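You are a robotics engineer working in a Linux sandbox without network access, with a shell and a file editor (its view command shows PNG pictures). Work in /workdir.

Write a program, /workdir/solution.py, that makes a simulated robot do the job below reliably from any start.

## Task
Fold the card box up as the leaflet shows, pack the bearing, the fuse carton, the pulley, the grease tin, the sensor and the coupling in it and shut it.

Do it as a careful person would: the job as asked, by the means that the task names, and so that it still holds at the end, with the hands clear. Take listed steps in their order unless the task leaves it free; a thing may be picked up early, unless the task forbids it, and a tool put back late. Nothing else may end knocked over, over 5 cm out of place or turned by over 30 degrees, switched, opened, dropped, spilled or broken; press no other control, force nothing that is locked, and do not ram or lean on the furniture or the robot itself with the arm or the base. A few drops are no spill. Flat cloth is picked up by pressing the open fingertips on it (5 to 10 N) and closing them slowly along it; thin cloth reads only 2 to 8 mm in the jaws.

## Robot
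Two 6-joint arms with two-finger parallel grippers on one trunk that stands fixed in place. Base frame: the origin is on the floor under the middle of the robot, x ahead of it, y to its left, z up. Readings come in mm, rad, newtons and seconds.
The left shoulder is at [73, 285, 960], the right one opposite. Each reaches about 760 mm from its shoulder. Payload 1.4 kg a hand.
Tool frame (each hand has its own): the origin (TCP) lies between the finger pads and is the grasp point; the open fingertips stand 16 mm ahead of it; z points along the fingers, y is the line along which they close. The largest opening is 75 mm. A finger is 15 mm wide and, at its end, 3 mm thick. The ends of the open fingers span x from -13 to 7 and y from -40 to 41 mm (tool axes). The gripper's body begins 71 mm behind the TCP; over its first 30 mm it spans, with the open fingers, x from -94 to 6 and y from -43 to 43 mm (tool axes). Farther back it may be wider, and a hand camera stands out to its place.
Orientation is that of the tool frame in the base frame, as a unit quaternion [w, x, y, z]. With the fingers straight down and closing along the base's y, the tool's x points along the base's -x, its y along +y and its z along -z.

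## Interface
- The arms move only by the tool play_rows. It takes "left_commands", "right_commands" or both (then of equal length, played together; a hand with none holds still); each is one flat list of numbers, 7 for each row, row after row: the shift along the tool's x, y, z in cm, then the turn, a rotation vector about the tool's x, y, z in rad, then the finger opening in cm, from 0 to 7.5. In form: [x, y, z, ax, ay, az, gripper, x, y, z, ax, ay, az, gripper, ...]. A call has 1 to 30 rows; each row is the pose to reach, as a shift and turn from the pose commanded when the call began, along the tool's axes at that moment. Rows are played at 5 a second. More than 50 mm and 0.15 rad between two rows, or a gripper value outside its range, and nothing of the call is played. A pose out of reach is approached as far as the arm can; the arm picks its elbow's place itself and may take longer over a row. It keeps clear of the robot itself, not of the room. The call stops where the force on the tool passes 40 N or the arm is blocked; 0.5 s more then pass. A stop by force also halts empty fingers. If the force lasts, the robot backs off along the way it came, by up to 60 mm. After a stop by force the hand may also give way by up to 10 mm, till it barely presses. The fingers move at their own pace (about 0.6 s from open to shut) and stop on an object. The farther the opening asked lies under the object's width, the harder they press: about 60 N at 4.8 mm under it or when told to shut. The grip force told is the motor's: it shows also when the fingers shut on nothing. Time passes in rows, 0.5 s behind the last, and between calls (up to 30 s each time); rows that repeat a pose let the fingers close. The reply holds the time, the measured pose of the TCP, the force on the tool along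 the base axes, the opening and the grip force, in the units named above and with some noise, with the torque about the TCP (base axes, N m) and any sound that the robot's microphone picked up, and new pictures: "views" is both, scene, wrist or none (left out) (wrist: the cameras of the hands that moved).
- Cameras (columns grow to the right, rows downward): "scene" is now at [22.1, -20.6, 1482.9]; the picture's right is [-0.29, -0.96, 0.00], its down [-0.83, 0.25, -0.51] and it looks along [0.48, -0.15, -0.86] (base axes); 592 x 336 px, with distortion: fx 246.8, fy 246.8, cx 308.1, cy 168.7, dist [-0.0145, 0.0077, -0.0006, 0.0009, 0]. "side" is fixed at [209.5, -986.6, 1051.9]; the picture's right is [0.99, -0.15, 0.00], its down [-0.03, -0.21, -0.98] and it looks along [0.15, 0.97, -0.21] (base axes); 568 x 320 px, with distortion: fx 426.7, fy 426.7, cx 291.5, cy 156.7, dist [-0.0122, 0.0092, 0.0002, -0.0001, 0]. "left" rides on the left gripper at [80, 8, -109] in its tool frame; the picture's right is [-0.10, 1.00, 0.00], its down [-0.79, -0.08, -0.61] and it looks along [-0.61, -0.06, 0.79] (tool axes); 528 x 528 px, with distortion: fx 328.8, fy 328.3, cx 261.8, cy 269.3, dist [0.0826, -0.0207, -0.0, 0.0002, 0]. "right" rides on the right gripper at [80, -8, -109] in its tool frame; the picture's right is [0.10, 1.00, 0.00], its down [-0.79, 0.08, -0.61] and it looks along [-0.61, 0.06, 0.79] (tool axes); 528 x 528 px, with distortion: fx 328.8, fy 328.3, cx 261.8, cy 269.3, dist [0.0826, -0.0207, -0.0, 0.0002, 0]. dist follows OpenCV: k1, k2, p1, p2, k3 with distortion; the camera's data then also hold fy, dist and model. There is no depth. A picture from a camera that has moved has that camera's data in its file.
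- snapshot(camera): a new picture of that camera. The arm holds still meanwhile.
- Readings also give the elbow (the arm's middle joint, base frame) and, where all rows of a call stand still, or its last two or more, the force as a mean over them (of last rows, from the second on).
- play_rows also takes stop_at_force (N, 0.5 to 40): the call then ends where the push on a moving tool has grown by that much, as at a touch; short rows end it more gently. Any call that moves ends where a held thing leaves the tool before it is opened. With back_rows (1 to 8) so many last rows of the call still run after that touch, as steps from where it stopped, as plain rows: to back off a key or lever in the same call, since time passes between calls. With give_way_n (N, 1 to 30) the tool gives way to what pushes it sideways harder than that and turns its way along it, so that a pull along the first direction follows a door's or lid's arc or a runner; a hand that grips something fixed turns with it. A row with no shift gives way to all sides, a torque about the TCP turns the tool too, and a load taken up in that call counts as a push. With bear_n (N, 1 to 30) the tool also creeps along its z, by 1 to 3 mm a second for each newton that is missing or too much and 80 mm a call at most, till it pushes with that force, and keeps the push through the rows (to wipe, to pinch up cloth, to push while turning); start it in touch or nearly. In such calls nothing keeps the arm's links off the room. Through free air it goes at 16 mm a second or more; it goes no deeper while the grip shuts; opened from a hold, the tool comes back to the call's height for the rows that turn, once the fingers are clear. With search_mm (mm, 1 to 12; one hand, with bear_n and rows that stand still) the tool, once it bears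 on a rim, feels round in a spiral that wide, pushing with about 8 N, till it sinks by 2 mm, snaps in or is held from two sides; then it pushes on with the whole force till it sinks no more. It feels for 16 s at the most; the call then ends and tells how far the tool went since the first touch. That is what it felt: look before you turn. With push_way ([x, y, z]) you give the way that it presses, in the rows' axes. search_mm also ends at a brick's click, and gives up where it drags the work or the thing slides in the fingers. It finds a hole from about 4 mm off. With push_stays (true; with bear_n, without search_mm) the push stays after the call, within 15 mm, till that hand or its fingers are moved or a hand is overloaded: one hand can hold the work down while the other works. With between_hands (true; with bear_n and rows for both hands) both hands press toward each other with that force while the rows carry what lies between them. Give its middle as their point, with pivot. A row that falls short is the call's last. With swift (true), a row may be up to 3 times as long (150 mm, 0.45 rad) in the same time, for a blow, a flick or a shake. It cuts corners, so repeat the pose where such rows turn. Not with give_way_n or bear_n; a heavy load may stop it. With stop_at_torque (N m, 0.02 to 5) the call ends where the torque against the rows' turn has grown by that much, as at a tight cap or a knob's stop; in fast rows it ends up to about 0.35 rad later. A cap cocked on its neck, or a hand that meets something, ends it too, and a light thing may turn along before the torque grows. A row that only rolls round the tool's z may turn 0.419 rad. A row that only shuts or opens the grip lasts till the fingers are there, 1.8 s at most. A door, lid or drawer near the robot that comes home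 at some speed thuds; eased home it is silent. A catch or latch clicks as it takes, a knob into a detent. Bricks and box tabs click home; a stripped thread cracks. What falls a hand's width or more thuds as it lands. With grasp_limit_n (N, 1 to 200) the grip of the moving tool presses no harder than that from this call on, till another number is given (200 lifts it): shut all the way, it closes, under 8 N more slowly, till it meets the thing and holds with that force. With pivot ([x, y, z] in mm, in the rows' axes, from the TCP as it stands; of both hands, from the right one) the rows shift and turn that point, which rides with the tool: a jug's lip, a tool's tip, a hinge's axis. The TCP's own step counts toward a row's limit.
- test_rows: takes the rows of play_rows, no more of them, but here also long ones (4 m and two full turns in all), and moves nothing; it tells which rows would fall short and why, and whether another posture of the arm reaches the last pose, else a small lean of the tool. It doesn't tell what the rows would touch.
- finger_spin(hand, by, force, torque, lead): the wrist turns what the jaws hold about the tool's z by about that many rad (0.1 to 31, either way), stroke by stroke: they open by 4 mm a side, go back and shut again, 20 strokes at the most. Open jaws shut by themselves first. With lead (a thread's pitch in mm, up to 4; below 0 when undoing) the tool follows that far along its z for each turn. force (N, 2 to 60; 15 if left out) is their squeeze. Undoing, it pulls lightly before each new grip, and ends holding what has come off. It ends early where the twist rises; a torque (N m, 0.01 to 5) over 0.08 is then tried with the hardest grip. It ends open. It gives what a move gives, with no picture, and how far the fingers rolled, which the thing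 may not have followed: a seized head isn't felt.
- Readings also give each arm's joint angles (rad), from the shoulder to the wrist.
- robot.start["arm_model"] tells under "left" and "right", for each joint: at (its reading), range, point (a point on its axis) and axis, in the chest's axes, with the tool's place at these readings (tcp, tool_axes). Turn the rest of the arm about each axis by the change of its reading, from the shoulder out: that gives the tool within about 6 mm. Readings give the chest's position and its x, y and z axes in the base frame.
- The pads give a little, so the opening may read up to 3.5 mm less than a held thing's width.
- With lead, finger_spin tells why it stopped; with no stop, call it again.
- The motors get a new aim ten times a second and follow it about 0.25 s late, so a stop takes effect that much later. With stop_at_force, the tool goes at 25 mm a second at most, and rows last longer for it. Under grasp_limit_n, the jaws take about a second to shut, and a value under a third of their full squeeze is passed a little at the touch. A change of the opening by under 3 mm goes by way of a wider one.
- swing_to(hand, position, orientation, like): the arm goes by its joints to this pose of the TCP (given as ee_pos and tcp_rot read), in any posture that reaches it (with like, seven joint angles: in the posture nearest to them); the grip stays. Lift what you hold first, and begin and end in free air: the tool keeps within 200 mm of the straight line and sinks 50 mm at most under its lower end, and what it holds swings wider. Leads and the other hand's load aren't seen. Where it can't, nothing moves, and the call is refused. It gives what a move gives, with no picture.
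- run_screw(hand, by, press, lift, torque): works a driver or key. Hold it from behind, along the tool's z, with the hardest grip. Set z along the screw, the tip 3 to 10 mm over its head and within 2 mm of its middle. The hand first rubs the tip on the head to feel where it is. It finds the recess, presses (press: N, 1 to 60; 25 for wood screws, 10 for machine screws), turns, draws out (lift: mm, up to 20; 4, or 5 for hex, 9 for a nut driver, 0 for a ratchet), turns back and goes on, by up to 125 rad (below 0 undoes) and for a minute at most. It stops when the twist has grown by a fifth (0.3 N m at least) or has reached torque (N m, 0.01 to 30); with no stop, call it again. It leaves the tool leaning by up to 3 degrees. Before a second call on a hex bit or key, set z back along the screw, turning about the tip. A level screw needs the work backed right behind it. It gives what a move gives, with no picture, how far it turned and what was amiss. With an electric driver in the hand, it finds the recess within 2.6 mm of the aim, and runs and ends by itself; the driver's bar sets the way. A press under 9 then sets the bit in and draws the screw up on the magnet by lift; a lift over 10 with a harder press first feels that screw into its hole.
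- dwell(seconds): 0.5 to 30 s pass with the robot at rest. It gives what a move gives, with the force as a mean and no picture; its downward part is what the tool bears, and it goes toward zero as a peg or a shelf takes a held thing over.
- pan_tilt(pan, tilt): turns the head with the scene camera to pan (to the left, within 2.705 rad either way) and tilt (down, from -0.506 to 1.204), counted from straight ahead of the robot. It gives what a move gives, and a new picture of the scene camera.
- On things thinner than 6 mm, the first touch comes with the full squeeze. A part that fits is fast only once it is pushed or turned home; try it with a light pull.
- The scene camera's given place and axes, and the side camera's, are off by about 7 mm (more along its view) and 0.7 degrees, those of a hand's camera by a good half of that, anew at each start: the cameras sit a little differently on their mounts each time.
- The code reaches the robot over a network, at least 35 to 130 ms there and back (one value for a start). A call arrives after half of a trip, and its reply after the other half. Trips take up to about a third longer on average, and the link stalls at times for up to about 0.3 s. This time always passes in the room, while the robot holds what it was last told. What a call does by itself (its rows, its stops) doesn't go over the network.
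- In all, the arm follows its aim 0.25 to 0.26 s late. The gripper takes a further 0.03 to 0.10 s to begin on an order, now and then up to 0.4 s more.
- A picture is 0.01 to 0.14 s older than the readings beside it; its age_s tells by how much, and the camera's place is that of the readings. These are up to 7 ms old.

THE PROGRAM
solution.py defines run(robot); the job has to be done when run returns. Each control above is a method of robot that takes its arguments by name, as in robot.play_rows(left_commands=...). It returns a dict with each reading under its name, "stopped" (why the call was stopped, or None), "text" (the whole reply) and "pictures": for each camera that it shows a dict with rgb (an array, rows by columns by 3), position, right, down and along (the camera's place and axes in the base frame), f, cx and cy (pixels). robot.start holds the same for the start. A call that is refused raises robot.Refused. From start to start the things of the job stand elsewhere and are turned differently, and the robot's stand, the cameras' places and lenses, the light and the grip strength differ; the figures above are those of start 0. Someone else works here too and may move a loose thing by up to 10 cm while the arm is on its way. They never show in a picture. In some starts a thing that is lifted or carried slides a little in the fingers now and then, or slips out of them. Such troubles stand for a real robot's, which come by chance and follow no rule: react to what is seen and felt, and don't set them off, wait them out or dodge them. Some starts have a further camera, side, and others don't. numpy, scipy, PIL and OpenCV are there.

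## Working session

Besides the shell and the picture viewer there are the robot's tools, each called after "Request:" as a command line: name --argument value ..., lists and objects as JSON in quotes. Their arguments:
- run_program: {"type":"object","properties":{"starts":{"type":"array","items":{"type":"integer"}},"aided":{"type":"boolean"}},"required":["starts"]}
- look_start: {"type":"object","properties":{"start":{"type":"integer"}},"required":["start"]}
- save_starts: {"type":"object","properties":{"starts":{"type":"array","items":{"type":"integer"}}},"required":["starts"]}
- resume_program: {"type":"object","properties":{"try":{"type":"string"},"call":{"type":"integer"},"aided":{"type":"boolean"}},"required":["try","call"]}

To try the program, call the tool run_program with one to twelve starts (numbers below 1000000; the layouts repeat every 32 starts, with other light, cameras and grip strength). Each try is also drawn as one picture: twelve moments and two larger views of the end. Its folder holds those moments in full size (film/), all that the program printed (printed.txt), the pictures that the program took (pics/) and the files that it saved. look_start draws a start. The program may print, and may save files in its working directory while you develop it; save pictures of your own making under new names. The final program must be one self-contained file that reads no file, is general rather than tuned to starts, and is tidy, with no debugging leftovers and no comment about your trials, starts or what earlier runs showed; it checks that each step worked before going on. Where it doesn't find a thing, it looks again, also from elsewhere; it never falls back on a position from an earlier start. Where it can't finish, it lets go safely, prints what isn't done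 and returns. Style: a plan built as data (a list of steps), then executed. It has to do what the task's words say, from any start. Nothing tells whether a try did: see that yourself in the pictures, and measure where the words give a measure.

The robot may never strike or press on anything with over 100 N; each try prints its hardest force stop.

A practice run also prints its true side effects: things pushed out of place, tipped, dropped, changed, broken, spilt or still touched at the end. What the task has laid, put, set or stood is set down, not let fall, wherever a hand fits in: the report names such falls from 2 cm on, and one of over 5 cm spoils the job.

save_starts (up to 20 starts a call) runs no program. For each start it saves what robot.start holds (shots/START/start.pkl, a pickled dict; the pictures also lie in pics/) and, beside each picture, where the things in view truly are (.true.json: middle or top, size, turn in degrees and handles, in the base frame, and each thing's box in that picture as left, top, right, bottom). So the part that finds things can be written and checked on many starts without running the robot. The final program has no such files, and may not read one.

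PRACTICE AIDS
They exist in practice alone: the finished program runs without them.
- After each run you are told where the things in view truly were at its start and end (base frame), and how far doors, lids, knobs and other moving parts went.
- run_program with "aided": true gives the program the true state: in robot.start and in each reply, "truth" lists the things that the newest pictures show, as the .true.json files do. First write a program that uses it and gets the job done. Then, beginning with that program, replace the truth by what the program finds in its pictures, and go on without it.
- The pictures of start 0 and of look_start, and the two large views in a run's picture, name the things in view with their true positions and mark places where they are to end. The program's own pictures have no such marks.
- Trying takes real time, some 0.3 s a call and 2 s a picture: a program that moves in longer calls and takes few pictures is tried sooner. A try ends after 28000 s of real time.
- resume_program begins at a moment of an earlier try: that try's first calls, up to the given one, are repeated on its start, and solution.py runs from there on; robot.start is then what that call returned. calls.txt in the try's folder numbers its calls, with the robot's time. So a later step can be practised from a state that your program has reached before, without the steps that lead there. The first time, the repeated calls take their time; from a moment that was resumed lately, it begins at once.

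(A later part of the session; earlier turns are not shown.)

```bash
cd /workdir; cat src/a_math.py src/b_box.py src/c_shape.py
```

```text
import re
from collections import namedtuple
from functools import partial
from itertools import product

import numpy as np
import cv2
from scipy.ndimage import gaussian_filter, gaussian_filter1d, map_coordinates
from scipy.spatial.distance import cdist
from scipy.spatial.transform import Rotation

HANDS = ('left', 'right')
OTHER = {'left': 'right', 'right': 'left'}
EX, EY, EZ = np.eye(3)
TIP = np.array([1.0, 0.0, 16.0])    # middle of the shut fingertips, tool frame (mm)
DOWN = np.diag([-1.0, 1.0, -1.0])   # fingers down, camera toward the robot


class Trouble(Exception):
    """A step did not work and could not be put right."""


def vec(*v):
    """A vector, or an array of vectors where the parts are arrays."""
    return np.stack(np.broadcast_arrays(*v), -1).astype(float)


def col(a):
    return np.asarray(a, float)[..., None]


def unit(v):
    return v / np.linalg.norm(v, axis=-1, keepdims=True)


def dot(a, b):
    return (a * b).sum(-1)


def apply(R, v):
    return (R @ col(v))[..., 0]


def inv(R):
    return np.swapaxes(R, -1, -2)


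def turn(w):
    """Rotation matrix of a rotation vector."""
    return cv2.Rodrigues(np.asarray(w, float))[0]


def rotvec(R):
    return Rotation.from_matrix(R).as_rotvec()


def about(axis, angle):
    """Rotation matrices about one axis (rad)."""
    x, y, z = axis
    K, a = np.array([[0, -z, y], [z, 0, -x], [-y, x, 0]]), col(col(angle))
    return np.eye(3) + np.sin(a) * K + (1 - np.cos(a)) * (K @ K)


def rx(deg):
    return about(EX, np.radians(deg))


def ry(deg):
    return about(EY, np.radians(deg))


def rz(deg):
    return about(EZ, np.radians(deg))


def sin(deg):
    return np.sin(np.radians(deg))


def cos(deg):
    return np.cos(np.radians(deg))


def wrap(a):
    return (a + np.pi) % (2 * np.pi) - np.pi


def grid(*choices):
    """Every combination of the choices, as one flat array for each."""
    return [a.ravel() for a in np.meshgrid(*[np.array(c, float) for c in choices], indexing='ij')]


def aim(z, x):
    """Tool axes with the fingers along z and the camera side toward x."""
    z, x = np.broadcast_arrays(unit(z), x)
    x = unit(x - z * col(dot(x, z)))
    return np.stack([x, np.cross(z, x), z], -1)


class Kinematics:
    """Closed-form kinematics of one arm, with the link lengths taken from its arm model."""
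    JOINTS = [0, 1, 3, 4, 5, 6]

    def __init__(self, start, hand):
        model = start['arm_model'][hand]
        self.side = 1.0 if hand == 'left' else -1.0
        self.limits = np.array(model['range'], float)[self.JOINTS]
        points = np.array(model['point'], float)[self.JOINTS] + start['chest position']
        axes = np.array(model['axis'], float)[self.JOINTS]
        tcp = np.array(model['tcp'], float) + start['chest position']
        R1, R2, R3, R4, _, R = self._frames(np.array(model['at'], float)[self.JOINTS])
        wrist = points[4] + axes[4] * dot(points[5] - points[4], axes[4])
        self.foot = vec(points[0, 0], points[0, 1], points[1, 2])
        self.links = [Q.T @ d * vec(1, 0, 1) for Q, d in (
            (R1, points[1] - self.foot), (R2, points[2] - points[1]), (R3, points[3] - points[2]),
            (R4, wrist - points[3]), (R, tcp - wrist))]

    def _frames(self, q):
        q1, q2, q3, q4, q5, q6 = np.moveaxis(q, -1, 0)
        R1 = about(EZ, -self.side * q1)
        R2, R3, R4 = R1 @ about(EY, [q2, q2 + q3 - np.pi / 2, q2 + q3 + q4 - np.pi])
        R5 = R4 @ about(EX, self.side * (q5 - np.pi / 2))
        return R1, R2, R3, R4, R5, R5 @ about(EZ, self.side * q6) @ DOWN

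    def chain(self, q):
        """TCP, tool axes, and a point and the direction of each joint axis."""
        R1, R2, R3, R4, R5, R = self._frames(q)
        steps = [Q @ link for Q, link in zip((R1, R2, R3, R4, R), self.links)]
        shoulder, elbow, knuckle, wrist, tcp = self.foot + np.cumsum(steps, 0)
        points = [self.foot + 0 * tcp, shoulder, elbow, knuckle, wrist, wrist]
        axes = [-self.side * R1[..., 2], R1[..., 1], R1[..., 1], R1[..., 1], self.side * R4[..., 0], self.side * R5[..., 2]]
        return tcp, R, np.stack(points, -2), np.stack(axes, -2)

    def forward(self, q):
        return self.chain(q)[:2]

    def levers(self, q, point=TIP):
        """How a point of the tool moves with each joint (one row for each)."""
        tcp, R, points, axes = self.chain(q)
        return np.cross(axes, (tcp + R @ point)[..., None, :] - points)

    def margin(self, q):
        return np.minimum(q - self.limits[:, 0], self.limits[:, 1] - q).min(-1)

    def inverse(self, p, R):
        """Joint angles for a TCP pose, and how far inside their ranges they are (below 0: out of reach)."""
        offset, upper, fore, neck, tool = self.links
        x, y, z = np.moveaxis(p - R @ tool - self.foot, -1, 0)
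        heading = np.arctan2(y, x)
        M = about(EZ, -heading) @ R @ DOWN
        pitch = np.arctan2(M[..., 0, 2], M[..., 2, 2])
        lean = -np.arcsin(np.clip(M[..., 1, 2], -1, 1))
        roll = np.arctan2(M[..., 1, 0], M[..., 1, 1])
        d = vec(np.hypot(x, y), 0, z) - offset - about(EY, pitch) @ neck
        a, b, c = np.linalg.norm(upper), np.linalg.norm(fore), np.linalg.norm(d, axis=-1)
        spare = (a + b - c - 4) / 100
        c = np.clip(c, abs(a - b) + 1, a + b - 1e-3)
        slope = lambda v: np.arctan2(v[..., 0], v[..., 2])
        q2 = slope(d) - np.arccos((a * a + c * c - b * b) / (2 * a * c)) - slope(upper)
        q3 = wrap(slope(unit(d) * col(c) - about(EY, q2) @ upper) - slope(fore) - q2) + np.pi / 2
        q = vec(-self.side * heading, q2, q3, wrap(pitch + np.pi - q2 - q3), self.side * lean + np.pi / 2, self.side * roll)
        return q, np.minimum(spare, self.margin(q))


# ---------------------------------------------------------------------------------------------
# The card box. Box frame: origin on the table under the middle of the base, x to the box's
# right, y toward its lid, z up. Outlines are those of the flat blank (mm, anticlockwise).
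# ---------------------------------------------------------------------------------------------
CARD = 3.0
TABLE = 740.0


def mirrored(outline):
    return [(-x, y) for x, y in outline[::-1]]


def symmetric(half):
    return half + mirrored(half)


SIDE = [(91.5, -73), (140.7, -73), (140.7, 73), (91.5, 73)]
FRONT_EAR = [(95, -73), (95, -133), (129, -133), (138.5, -112), (138.5, -73)]
BACK_EAR = [(95.5, 73), (138.5, 73), (138.5, 112), (130, 131), (95.5, 131)]
WING = [(88, 132), (95, 133.5), (105, 139), (118, 158), (128, 178), (128, 247), (88, 264.4)]
# name: (parent, point on the crease, axis that the fold turns about, outline)
PANELS = {
    'base': (None, None, None, symmetric([(91.5, -76.5), (91.5, 76.5)])),
    'side_r': ('base', (91.5, 0), -EY, SIDE),
    'side_l': ('base', (-91.5, 0), EY, mirrored(SIDE)),
    'ear_fr': ('side_r', (0, -73), -EX, FRONT_EAR),
    'ear_fl': ('side_l', (0, -73), -EX, mirrored(FRONT_EAR)),
    'ear_br': ('side_r', (0, 73), EX, BACK_EAR),
    'ear_bl': ('side_l', (0, 73), EX, mirrored(BACK_EAR)),
    'front': ('base', (0, -76.5), -EX, symmetric([(93, -125.7), (93, -76.5)])),
    'top': ('front', (0, -125.7), -EX, symmetric([(89.5, -132.5), (89.5, -125.7)])),
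    'inner': ('top', (0, -132.5), -EX, symmetric([(86.5, -177.7), (89.3, -132.5)])),
    'back': ('base', (0, 76.5), EX, symmetric([(92, 76.5), (92, 125.7)])),
    'lid': ('back', (0, 125.7), EX, symmetric([(88, 125.7), (88, 270)])),
    'wing_r': ('lid', (88, 0), -EY, WING),
    'wing_l': ('lid', (-88, 0), EY, mirrored(WING)),
    'tuck': ('lid', (0, 270), EX, symmetric([(82.5, 270), (71, 312)])),
}
NAMES = list(PANELS)
FOLDS = NAMES[1:]
TABS = [(35, -181), (65, -181)]
SLOT = [(33, -67.3), (69, -67.3), (69, -72.3), (33, -72.3)]


def panel_poses(angles):
    """(R, t) of every panel in the box frame, for fold angles in degrees (0 where not given)."""
    poses = {'base': (np.eye(3), np.zeros(3))}
    for name in FOLDS:
        parent, point, axis, _ = PANELS[name]
        R, t = poses[parent]
        Q, c = turn(axis * np.radians(angles.get(name, 0.0))), vec(*point, CARD / 2)
        poses[name] = (R @ Q, t + R @ (c - Q @ c))
    return poses


def on_panel(name, angles, x, y, z=CARD / 2):
    """Where the point (x, y, z) of the flat blank lies once it is folded."""
    R, t = panel_poses(angles)[name]
    return R @ vec(x, y, z) + t


def carried_by(fold):
    """The panels that move when this crease is folded."""
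    names = [fold]
    for name in FOLDS:
        if PANELS[name][0] in names:
            names.append(name)
    return names


BOUNDS = np.array([[[*np.min(o, 0), 0], [*np.max(o, 0), CARD]] for *_, o in PANELS.values()])


def block_gaps(centres, low, high):
    """Distance of points from a block; below 0 inside it."""
    d = np.maximum(low - centres, centres - high)
    return np.sqrt(np.square(np.maximum(d, 0)).sum(-1)) + np.minimum(d.max(-1), 0)


def card_gap(balls, angles, touching=(), fingers=0):
    """Least distance of spheres (box frame) from the card; the first few may touch the panels named."""
    least = np.full(balls.shape[:-2], np.inf)
    for bounds, (name, (R, t)) in zip(BOUNDS, panel_poses(angles).items()):
        part = balls[..., fingers if name in touching else 0:, :]
        least = np.minimum(least, (block_gaps((part[..., :3] - t) @ R, *bounds) - part[..., 3]).min(-1))
    return least


class Crease:
    """One crease in the box frame, as the folds before it have placed it."""

    def __init__(self, fold, angles):
        parent, point, axis, outline = PANELS[fold]
        R, t = panel_poses(angles)[parent]
        self.origin, self.axis, self.up = R @ vec(*point, CARD / 2) + t, R @ axis, R[:, 2]
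        self.out = np.cross(self.up, self.axis)
        self.along = R @ np.abs(axis)

    def way(self, angle):
        """The direction in which the panel stands from its crease at that angle."""
        return self.out * col(cos(angle)) + self.up * col(sin(angle))

    def at(self, angle, radius, place):
        return self.origin + col(radius) * self.way(angle) + col(place) * self.along

    def angle(self, p):
        return np.degrees(np.arctan2((p - self.origin) @ self.up, (p - self.origin) @ self.out))


# ---------------------------------------------------------------------------------------------
# The robot's shape, as spheres (x, y, z, radius)
# ---------------------------------------------------------------------------------------------
def _finger():
    """One finger, a flat fin; y counts outward from its pad."""
    balls = []
    for height, reach, thick in ((1.5, 3, 3), (7, 10, 4), (14, 17, 5), (22, 26, 6.5), (31, 36, 8.5),
                                 (42, 48, 12), (54, 70, 16), (67, 86, 22)):
        for x in np.linspace(6.5 - thick / 2, -reach, 2 + int(reach / max(thick, 9))):
            balls.append((x, thick / 2, TIP[2] - height, thick / 2))
    return np.array(balls)


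FINGER = _finger()
PALM = np.array([(x, y, -81, 15) for x in (-82, -57, -32, -7) for y in (-31, -10, 10, 31)]
                + [(-44, 0, z, 31) for z in (-100, -125, -150, -175)] + [(-84, 0, -95, 18)]
                + [(x, 0, -109, 9) for x in (0, 20, 40, 60)] + [(84, 0, -113, 22)], float)
PLATE = (vec(-100, -460, 838), vec(172, 460, 895))   # the slab that the arms stand on


def placed(balls, p, R):
    """Spheres moved by one pose, or by each of many."""
    centres = balls[..., :3] @ inv(R) + p[..., None, :]
    return np.concatenate([centres, np.broadcast_to(balls[..., 3:], (*centres.shape[:-1], 1))], -1)


def fingers(width):
    finger = FINGER + [0, width / 2, 0, 0]
    return np.vstack([finger, finger * [1, -1, 1, 1]])


def body(kin, q, width):
    """Spheres of a whole arm: the fingers first, then the rest of the hand, the wrist and the links."""
    p, R, points, axes = kin.chain(q)
    _, shoulder, elbow, knuckle, wrist, _ = np.moveaxis(points, -2, 0)
    out = kin.side * axes[..., 4, :]
    arm = [(wrist, 38), (wrist + 42 * out, 37), (wrist + 78 * out, 37), (knuckle, 46), (elbow, 62)]
    arm += [(knuckle + (elbow - knuckle) * t, 44) for t in (.15, .3, .45, .6, .8)]
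    arm += [(elbow + (shoulder - elbow) * t, 46) for t in (.25, .5, .75, 1)]
    arm = np.stack([vec(*np.moveaxis(centre, -1, 0), radius) for centre, radius in arm], -2)
    return np.concatenate([placed(np.vstack([fingers(width), PALM]), p, R), arm], -2)


def thinned(balls):
    """One flat list of spheres, without those that nearly repeat another."""
    balls = balls.reshape(-1, 4)
    cells = np.round(balls / vec(*[np.maximum(balls[:, 3] / 3, 6)] * 3, 3))
    return balls[np.unique(cells, axis=0, return_index=True)[1]]


def gap(balls, others):
    """Least distance of a set of spheres, or of each of many sets, from a list of others."""
    flat = balls.reshape(-1, 4)
    return ((cdist(flat[:, :3], others[:, :3]) - others[:, 3]).min(1) - flat[:, 3]).reshape(balls.shape[:-1]).min(-1)
```

```bash
cd /workdir; cat src/d_move.py src/e_cell.py
```

```text
# ---------------------------------------------------------------------------------------------
# Moving the arms
# ---------------------------------------------------------------------------------------------
FRICTION = vec(.004, .013, .008, .009, .009, .009)   # how far each joint trails its command (rad)
STIFFNESS = vec(80, 80, 80, 10, 10, 10) * 1000       # N mm / rad
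Way = namedtuple('Way', 'p R grip force folds pace', defaults=(np.zeros(3), {}, 25.))
Way.__doc__ = """A waypoint in the box frame: fingertips, tool axes, opening, force to exert, folds by then, mm a row."""


def pick(way, i):
    """Some of the candidates that a waypoint holds side by side."""
    one = lambda a, rank: a[i] if a.ndim > rank else a
    return way._replace(p=one(way.p, 1), R=one(way.R, 2), force=one(way.force, 1))


class Arm:
    """What one arm was told and where it got to. Poses are those of the fingertips, as they truly lie."""

    def __init__(self, hand, world, reading):
        self.hand, self.world, self.kin = hand, world, world.kin[hand]
        self.read(reading)
        self.told = self.q.copy()       # the commanded joint angles
        self.goal = self.q.copy()       # the joint angles that the command is meant to bring about
        self.lead = np.zeros(6)         # the part of the command that overcomes friction
        self.push = np.zeros(6)         # the part that overcomes a load
        self.grip = self.width

    def read(self, reading):
        get = lambda name: reading[f'{self.hand}_{name}']
        q = np.array(get('joint angles'), float)[self.kin.JOINTS]
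        J = self.kin.levers(q, np.zeros(3))
        self.q = q + J @ np.linalg.solve(J.T @ J + 1e4 * np.eye(3), get('ee_pos') - self.kin.forward(q)[0])
        self.width, self.force = float(get('grip_width')), np.array(get('wrist_force'), float)

    @property
    def slack(self):
        return np.tanh((self.told - self.q) / .004)

    def true(self, q, slack=0.0):
        p, R = self.kin.forward(q + self.world.x[OFFSET[self.hand]] - PLAY * slack)
        return p + R @ TIP, R

    @property
    def pose(self):
        return self.true(self.q, self.slack)

    @property
    def aimed(self):
        return self.true(self.goal, self.lead / FRICTION)

    def joints(self, p, R):
        """Motor angles that put the fingertips at a pose, and their margin to the joints' ends."""
        q, margin = self.kin.inverse(p - R @ TIP, R)
        motor = q - self.world.x[OFFSET[self.hand]]
        return motor, np.minimum(margin + .05, self.kin.margin(motor))

    def bend(self, q, force):
        """How far the joints give when the fingertips exert a force."""
        return apply(self.kin.levers(q), force) / STIFFNESS

    def body(self, q=None, grip=None):
        return body(self.kin, (self.goal if q is None else q) + self.world.x[OFFSET[self.hand]], self.grip if grip is None else grip)

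    def command(self, goal, push):
        """The joint command for the next goal, each joint led by its friction."""
        self.lead = np.clip(self.lead + 12 * (goal + PLAY * self.lead / FRICTION - self.goal), -FRICTION, FRICTION)
        self.goal, self.push = goal + PLAY * self.lead / FRICTION, push
        return np.clip(self.goal + self.lead + push, self.kin.limits[:, 0] + .01, self.kin.limits[:, 1] - .01)

    def rows_needed(self, a, b, shift, angle):
        (p0, R0), (p1, R1) = self.kin.forward(a), self.kin.forward(b)
        return int(max(1, np.ceil(np.linalg.norm(p1 - p0) / shift), np.ceil(np.linalg.norm(rotvec(R0.T @ R1)) / angle)))

    def rows(self, commands):
        """Rows for play_rows from joint commands, each with the opening as its seventh number."""
        p0, R0 = self.kin.forward(self.told)
        out = []
        for command in commands:
            p, R = self.kin.forward(command[:6])
            out += [*(R0.T @ (p - p0) / 10), *rotvec(R0.T @ R), np.clip(command[6] / 10, 0, 7.5)]
        self.told, self.grip = commands[-1][:6], commands[-1][6]
        return [float(v) for v in out]

    def relax(self):
        """Take the measured pose for the commanded one."""
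        self.told, self.goal, self.lead, self.push = self.q.copy(), self.q.copy(), np.zeros(6), np.zeros(6)


class Cell:
    """The robot at its table: calls, motions, and what is clear of what."""

    def __init__(self, robot):
        self.robot, self.reply = robot, robot.start
        self.world = World({hand: Kinematics(robot.start, hand) for hand in HANDS})
        self.arms = {hand: Arm(hand, self.world, robot.start) for hand in HANDS}
        self.obstacles = np.array([[0, 0, -1e4, 1.]])   # spheres over the tray and the leaflet
        self.heard = ''

    def call(self, name, **arguments):
        self.reply = getattr(self.robot, name)(**arguments)
        if 'time_s' in self.reply:
            for arm in self.arms.values():
                arm.read(self.reply)
        self.heard += ' '.join(line for line in self.reply['text'].splitlines() if line.startswith('heard'))
        return self.reply

    def wait(self, seconds):
        for left in np.arange(seconds, 0, -30):
            self.call('dwell', seconds=float(np.clip(left, .5, 30)))

    def to_base(self, p, R):
        Rb, tb = self.world.box()
        return p @ Rb.T + tb, Rb @ R

    def to_box(self, p, R):
        Rb, tb = self.world.box()
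        return (p - tb) @ Rb, Rb.T @ R

    def at(self, hand):
        return self.to_box(*self.arms[hand].pose)

    def here(self, hand):
        """The waypoint that a hand was last sent to."""
        return Way(*self.to_box(*self.arms[hand].aimed), self.arms[hand].grip)

    def play(self, tracks, swift=False, **options):
        """Play, for each hand, a list of (joint goal, joint push, opening); all lists equally long."""
        arms = [self.arms[hand] for hand in tracks]
        todo = [np.array([np.r_[arm.command(goal, push), grip] for arm, (goal, push, grip) in zip(arms, row)]) for row in zip(*tracks.values())]
        limits = (125, .39) if swift else (42, .13)
        if swift:
            options['swift'] = True
        for _ in range(40):
            rows = [np.array([np.r_[arm.told, arm.grip] for arm in arms])]
            for row in todo:
                n = max(arm.rows_needed(a[:6], b[:6], *limits) for arm, a, b in zip(arms, rows[-1], row))
                rows += list(np.linspace(rows[-1], row, n + 1)[1:])
            now, todo = np.array(rows[1:31]), rows[31:]
            reply = self.call('play_rows', **options, **{f'{arm.hand}_commands': arm.rows(now[:, i]) for i, arm in enumerate(arms)})
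            if reply['stopped'] and 'held thing left' in reply['stopped']:
                todo = rows[int(re.search(r'row (\d+)', reply['text'])[1]):]
                self.stopped(arms)
                for arm in arms:
                    arm.told = arm.q.copy()
            elif reply['stopped'] or 'out of reach' in reply['text']:
                for arm in arms:
                    arm.relax()
                raise Trouble(reply['stopped'] or 'a pose was out of reach')
            if not todo:
                break

    def move(self, ways, **options):
        """Lead the fingertips in straight lines through waypoints, given for each hand."""
        tracks = {hand: [] for hand in ways}
        last = {hand: (*self.arms[hand].aimed, self.arms[hand].push, self.arms[hand].grip) for hand in ways}
        for row in zip(*ways.values()):
            new, n = {}, 1
            for hand, way in zip(ways, row):
                arm, (p0, R0, push0, grip0) = self.arms[hand], last[hand]
                p, R = self.to_base(way.p, way.R)
                push = arm.bend(arm.joints(p, R)[0], self.world.box()[0] @ way.force)
                new[hand] = p, R, push, way.grip
                n = max(n, np.linalg.norm(p - p0) / way.pace, np.linalg.norm(rotvec(R0.T @ R)) / .11,
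                        np.abs(push - push0).max() / .07, abs(way.grip - grip0) / 25)
            for t, hand in product(np.linspace(0, 1, int(np.ceil(n)) + 1)[1:], ways):
                (p0, R0, push0, grip0), (p, R, push, grip) = last[hand], new[hand]
                q, margin = self.arms[hand].joints(p0 + t * (p - p0), R0 @ turn(t * rotvec(R0.T @ R)))
                if margin < 0:
                    raise Trouble(f'the {hand} hand cannot reach')
                tracks[hand].append((q, push0 + t * (push - push0), grip0 + t * (grip - grip0)))
            last = new
        self.play(tracks, **options)

    def room(self, balls):
        """Clearance of an arm's spheres from the table, the robot's slab, the tray and the leaflet."""
        upper, moving = balls[..., 2 * len(FINGER):-4, :], balls[..., :-4, :]
        return np.min([(upper[..., 2] - upper[..., 3]).min(-1) - TABLE, gap(balls, self.obstacles),
                       (block_gaps(moving[..., :3], *PLATE) - moving[..., 3]).min(-1)], 0)

    def card_room(self, balls, folds={}, touching=()):
        """Clearance of an arm's spheres from the card; the fingers may touch the panels named."""
        Rb, tb = self.world.box()
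        return card_gap(placed(balls[..., :-4, :], -tb @ Rb, Rb.T), {**self.world.angles(), **folds}, touching, 2 * len(FINGER))

    def solve(self, hand, ways):
        """Joint goals and pushes for each waypoint of many candidates, and the strain on the arm (inf: no go)."""
        arm, Rb = self.arms[hand], self.world.box()[0]
        p, R, force = (np.array([part + 0 * like for part in parts]) for parts, like in zip(
            zip(*[(way.p, way.R, way.force) for way in ways]), (ways[0].R[..., 0], ways[0].R, ways[0].R[..., 0])))
        q, margin = arm.joints(*self.to_base(p, R))
        push = arm.bend(q, force @ Rb.T)
        margin = np.minimum(margin, arm.kin.inverse(*arm.kin.forward(q + push))[1] + .04).min(0)
        bent = np.abs(push).max((0, -1))
        return q, push, np.where((margin > .06) & (bent < .32), np.maximum(.06 / np.abs(margin), bent / .2), np.inf)

    def clear(self, hand, ways, q, touching, margin=3.):
        """Which of many candidates keep clear of the room and the card at every waypoint."""
        alive = np.arange(q.shape[1])
        for i in np.argsort(np.arange(len(ways)) % 4, kind='stable'):
            balls = self.arms[hand].body(q[i, alive], ways[i].grip)
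            alive = alive[(self.room(balls) > 8) & (ways[i].folds is None or self.card_room(balls, ways[i].folds, touching) > margin)]
            if not len(alive):
                break
        return np.isin(np.arange(q.shape[1]), alive)

    def route(self, hand, target, grip):
        """Joint angles that lead an arm through free air to the target ones."""
        arm, other = self.arms[hand], self.arms[OTHER[hand]].body()

        def clearance(q):
            balls = arm.body(q, max(grip, arm.grip))
            low = (balls[..., :-4, 2] - balls[..., :-4, 3]).min(-1) - TABLE
            return np.min([self.room(balls), self.card_room(balls), gap(balls, other) - 5, low], 0)

        def lifted(q, height, back):
            p, R = arm.true(q)
            p = vec(*p[:2], max(p[2], TABLE + height)) + back * unit((arm.kin.foot - p) * [1, 1, 0] + 300 * arm.kin.side * EY)
            for tilt in range(0, 60, 10):
                q, margin = arm.joints(p, turn(np.radians(tilt) * unit(np.cross(p - arm.kin.foot, EZ))) @ R)
                if margin > .05:
                    break
            return np.clip(q, arm.kin.limits[:, 0] + .05, arm.kin.limits[:, 1] - .05)

        ends = min(clearance(arm.goal), 14) - 2, min(clearance(target), 14) - 2
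        detours = [[]] + [[lifted(q, height, back) for q in (arm.goal, target)][part]
                          for back in (0, 80) for height in (90, 160, 260) for part in (slice(1, 2), slice(0, 1), slice(0, 2))]
        detours += [[lifted(arm.goal, height, 0), self.parked(hand), lifted(target, height, 0)] for height in (120, 260)]
        for detour in detours:
            stops, track = [arm.goal, *detour, target], []
            for a, b in zip(stops, stops[1:]):
                track += list(np.linspace(a, b, max(arm.rows_needed(a, b, 18, .1), int(np.abs(b - a).max() / .1)) + 1)[1:])
            ramp = 2 * np.arange(len(track))
            if (clearance(np.array(track)) > np.minimum(12, np.minimum(ends[0] + ramp, ends[1] + ramp[::-1]))).all():
                return track
        raise Trouble(f'no free way for the {hand} hand')

    def travel(self, hand, target, grip):
        """Go through free air, quickly but with a soft start and stop."""
        arm = self.arms[hand]
        track = np.array([arm.goal, *self.route(hand, target, grip)])
        t = np.linspace(0, 1, int(np.ceil(len(track) / 2.4)) + 2)[1:]
        places = (t - .12 * np.sin(2 * np.pi * t)) * (len(track) - 1)
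        goals = np.array([np.interp(places, np.arange(len(track)), joint) for joint in track.T]).T
        self.play({hand: [(q, np.zeros(6), grip) for q in goals]}, swift=True)

    def joints(self, hand, way):
        return self.arms[hand].joints(*self.to_base(way.p, way.R))[0]

    def reach(self, hand, way):
        self.travel(hand, self.joints(hand, way), way.grip)

    def parked(self, hand):
        side = self.arms[hand].kin.side
        return self.arms[hand].joints(vec(250, 440 * side, 990), rz(35 * side) @ DOWN)[0]

    def park(self, *hands):
        for hand in hands:
            if np.abs(self.arms[hand].goal - self.parked(hand)).max() > .05:
                self.travel(hand, self.parked(hand), self.arms[hand].grip)
```

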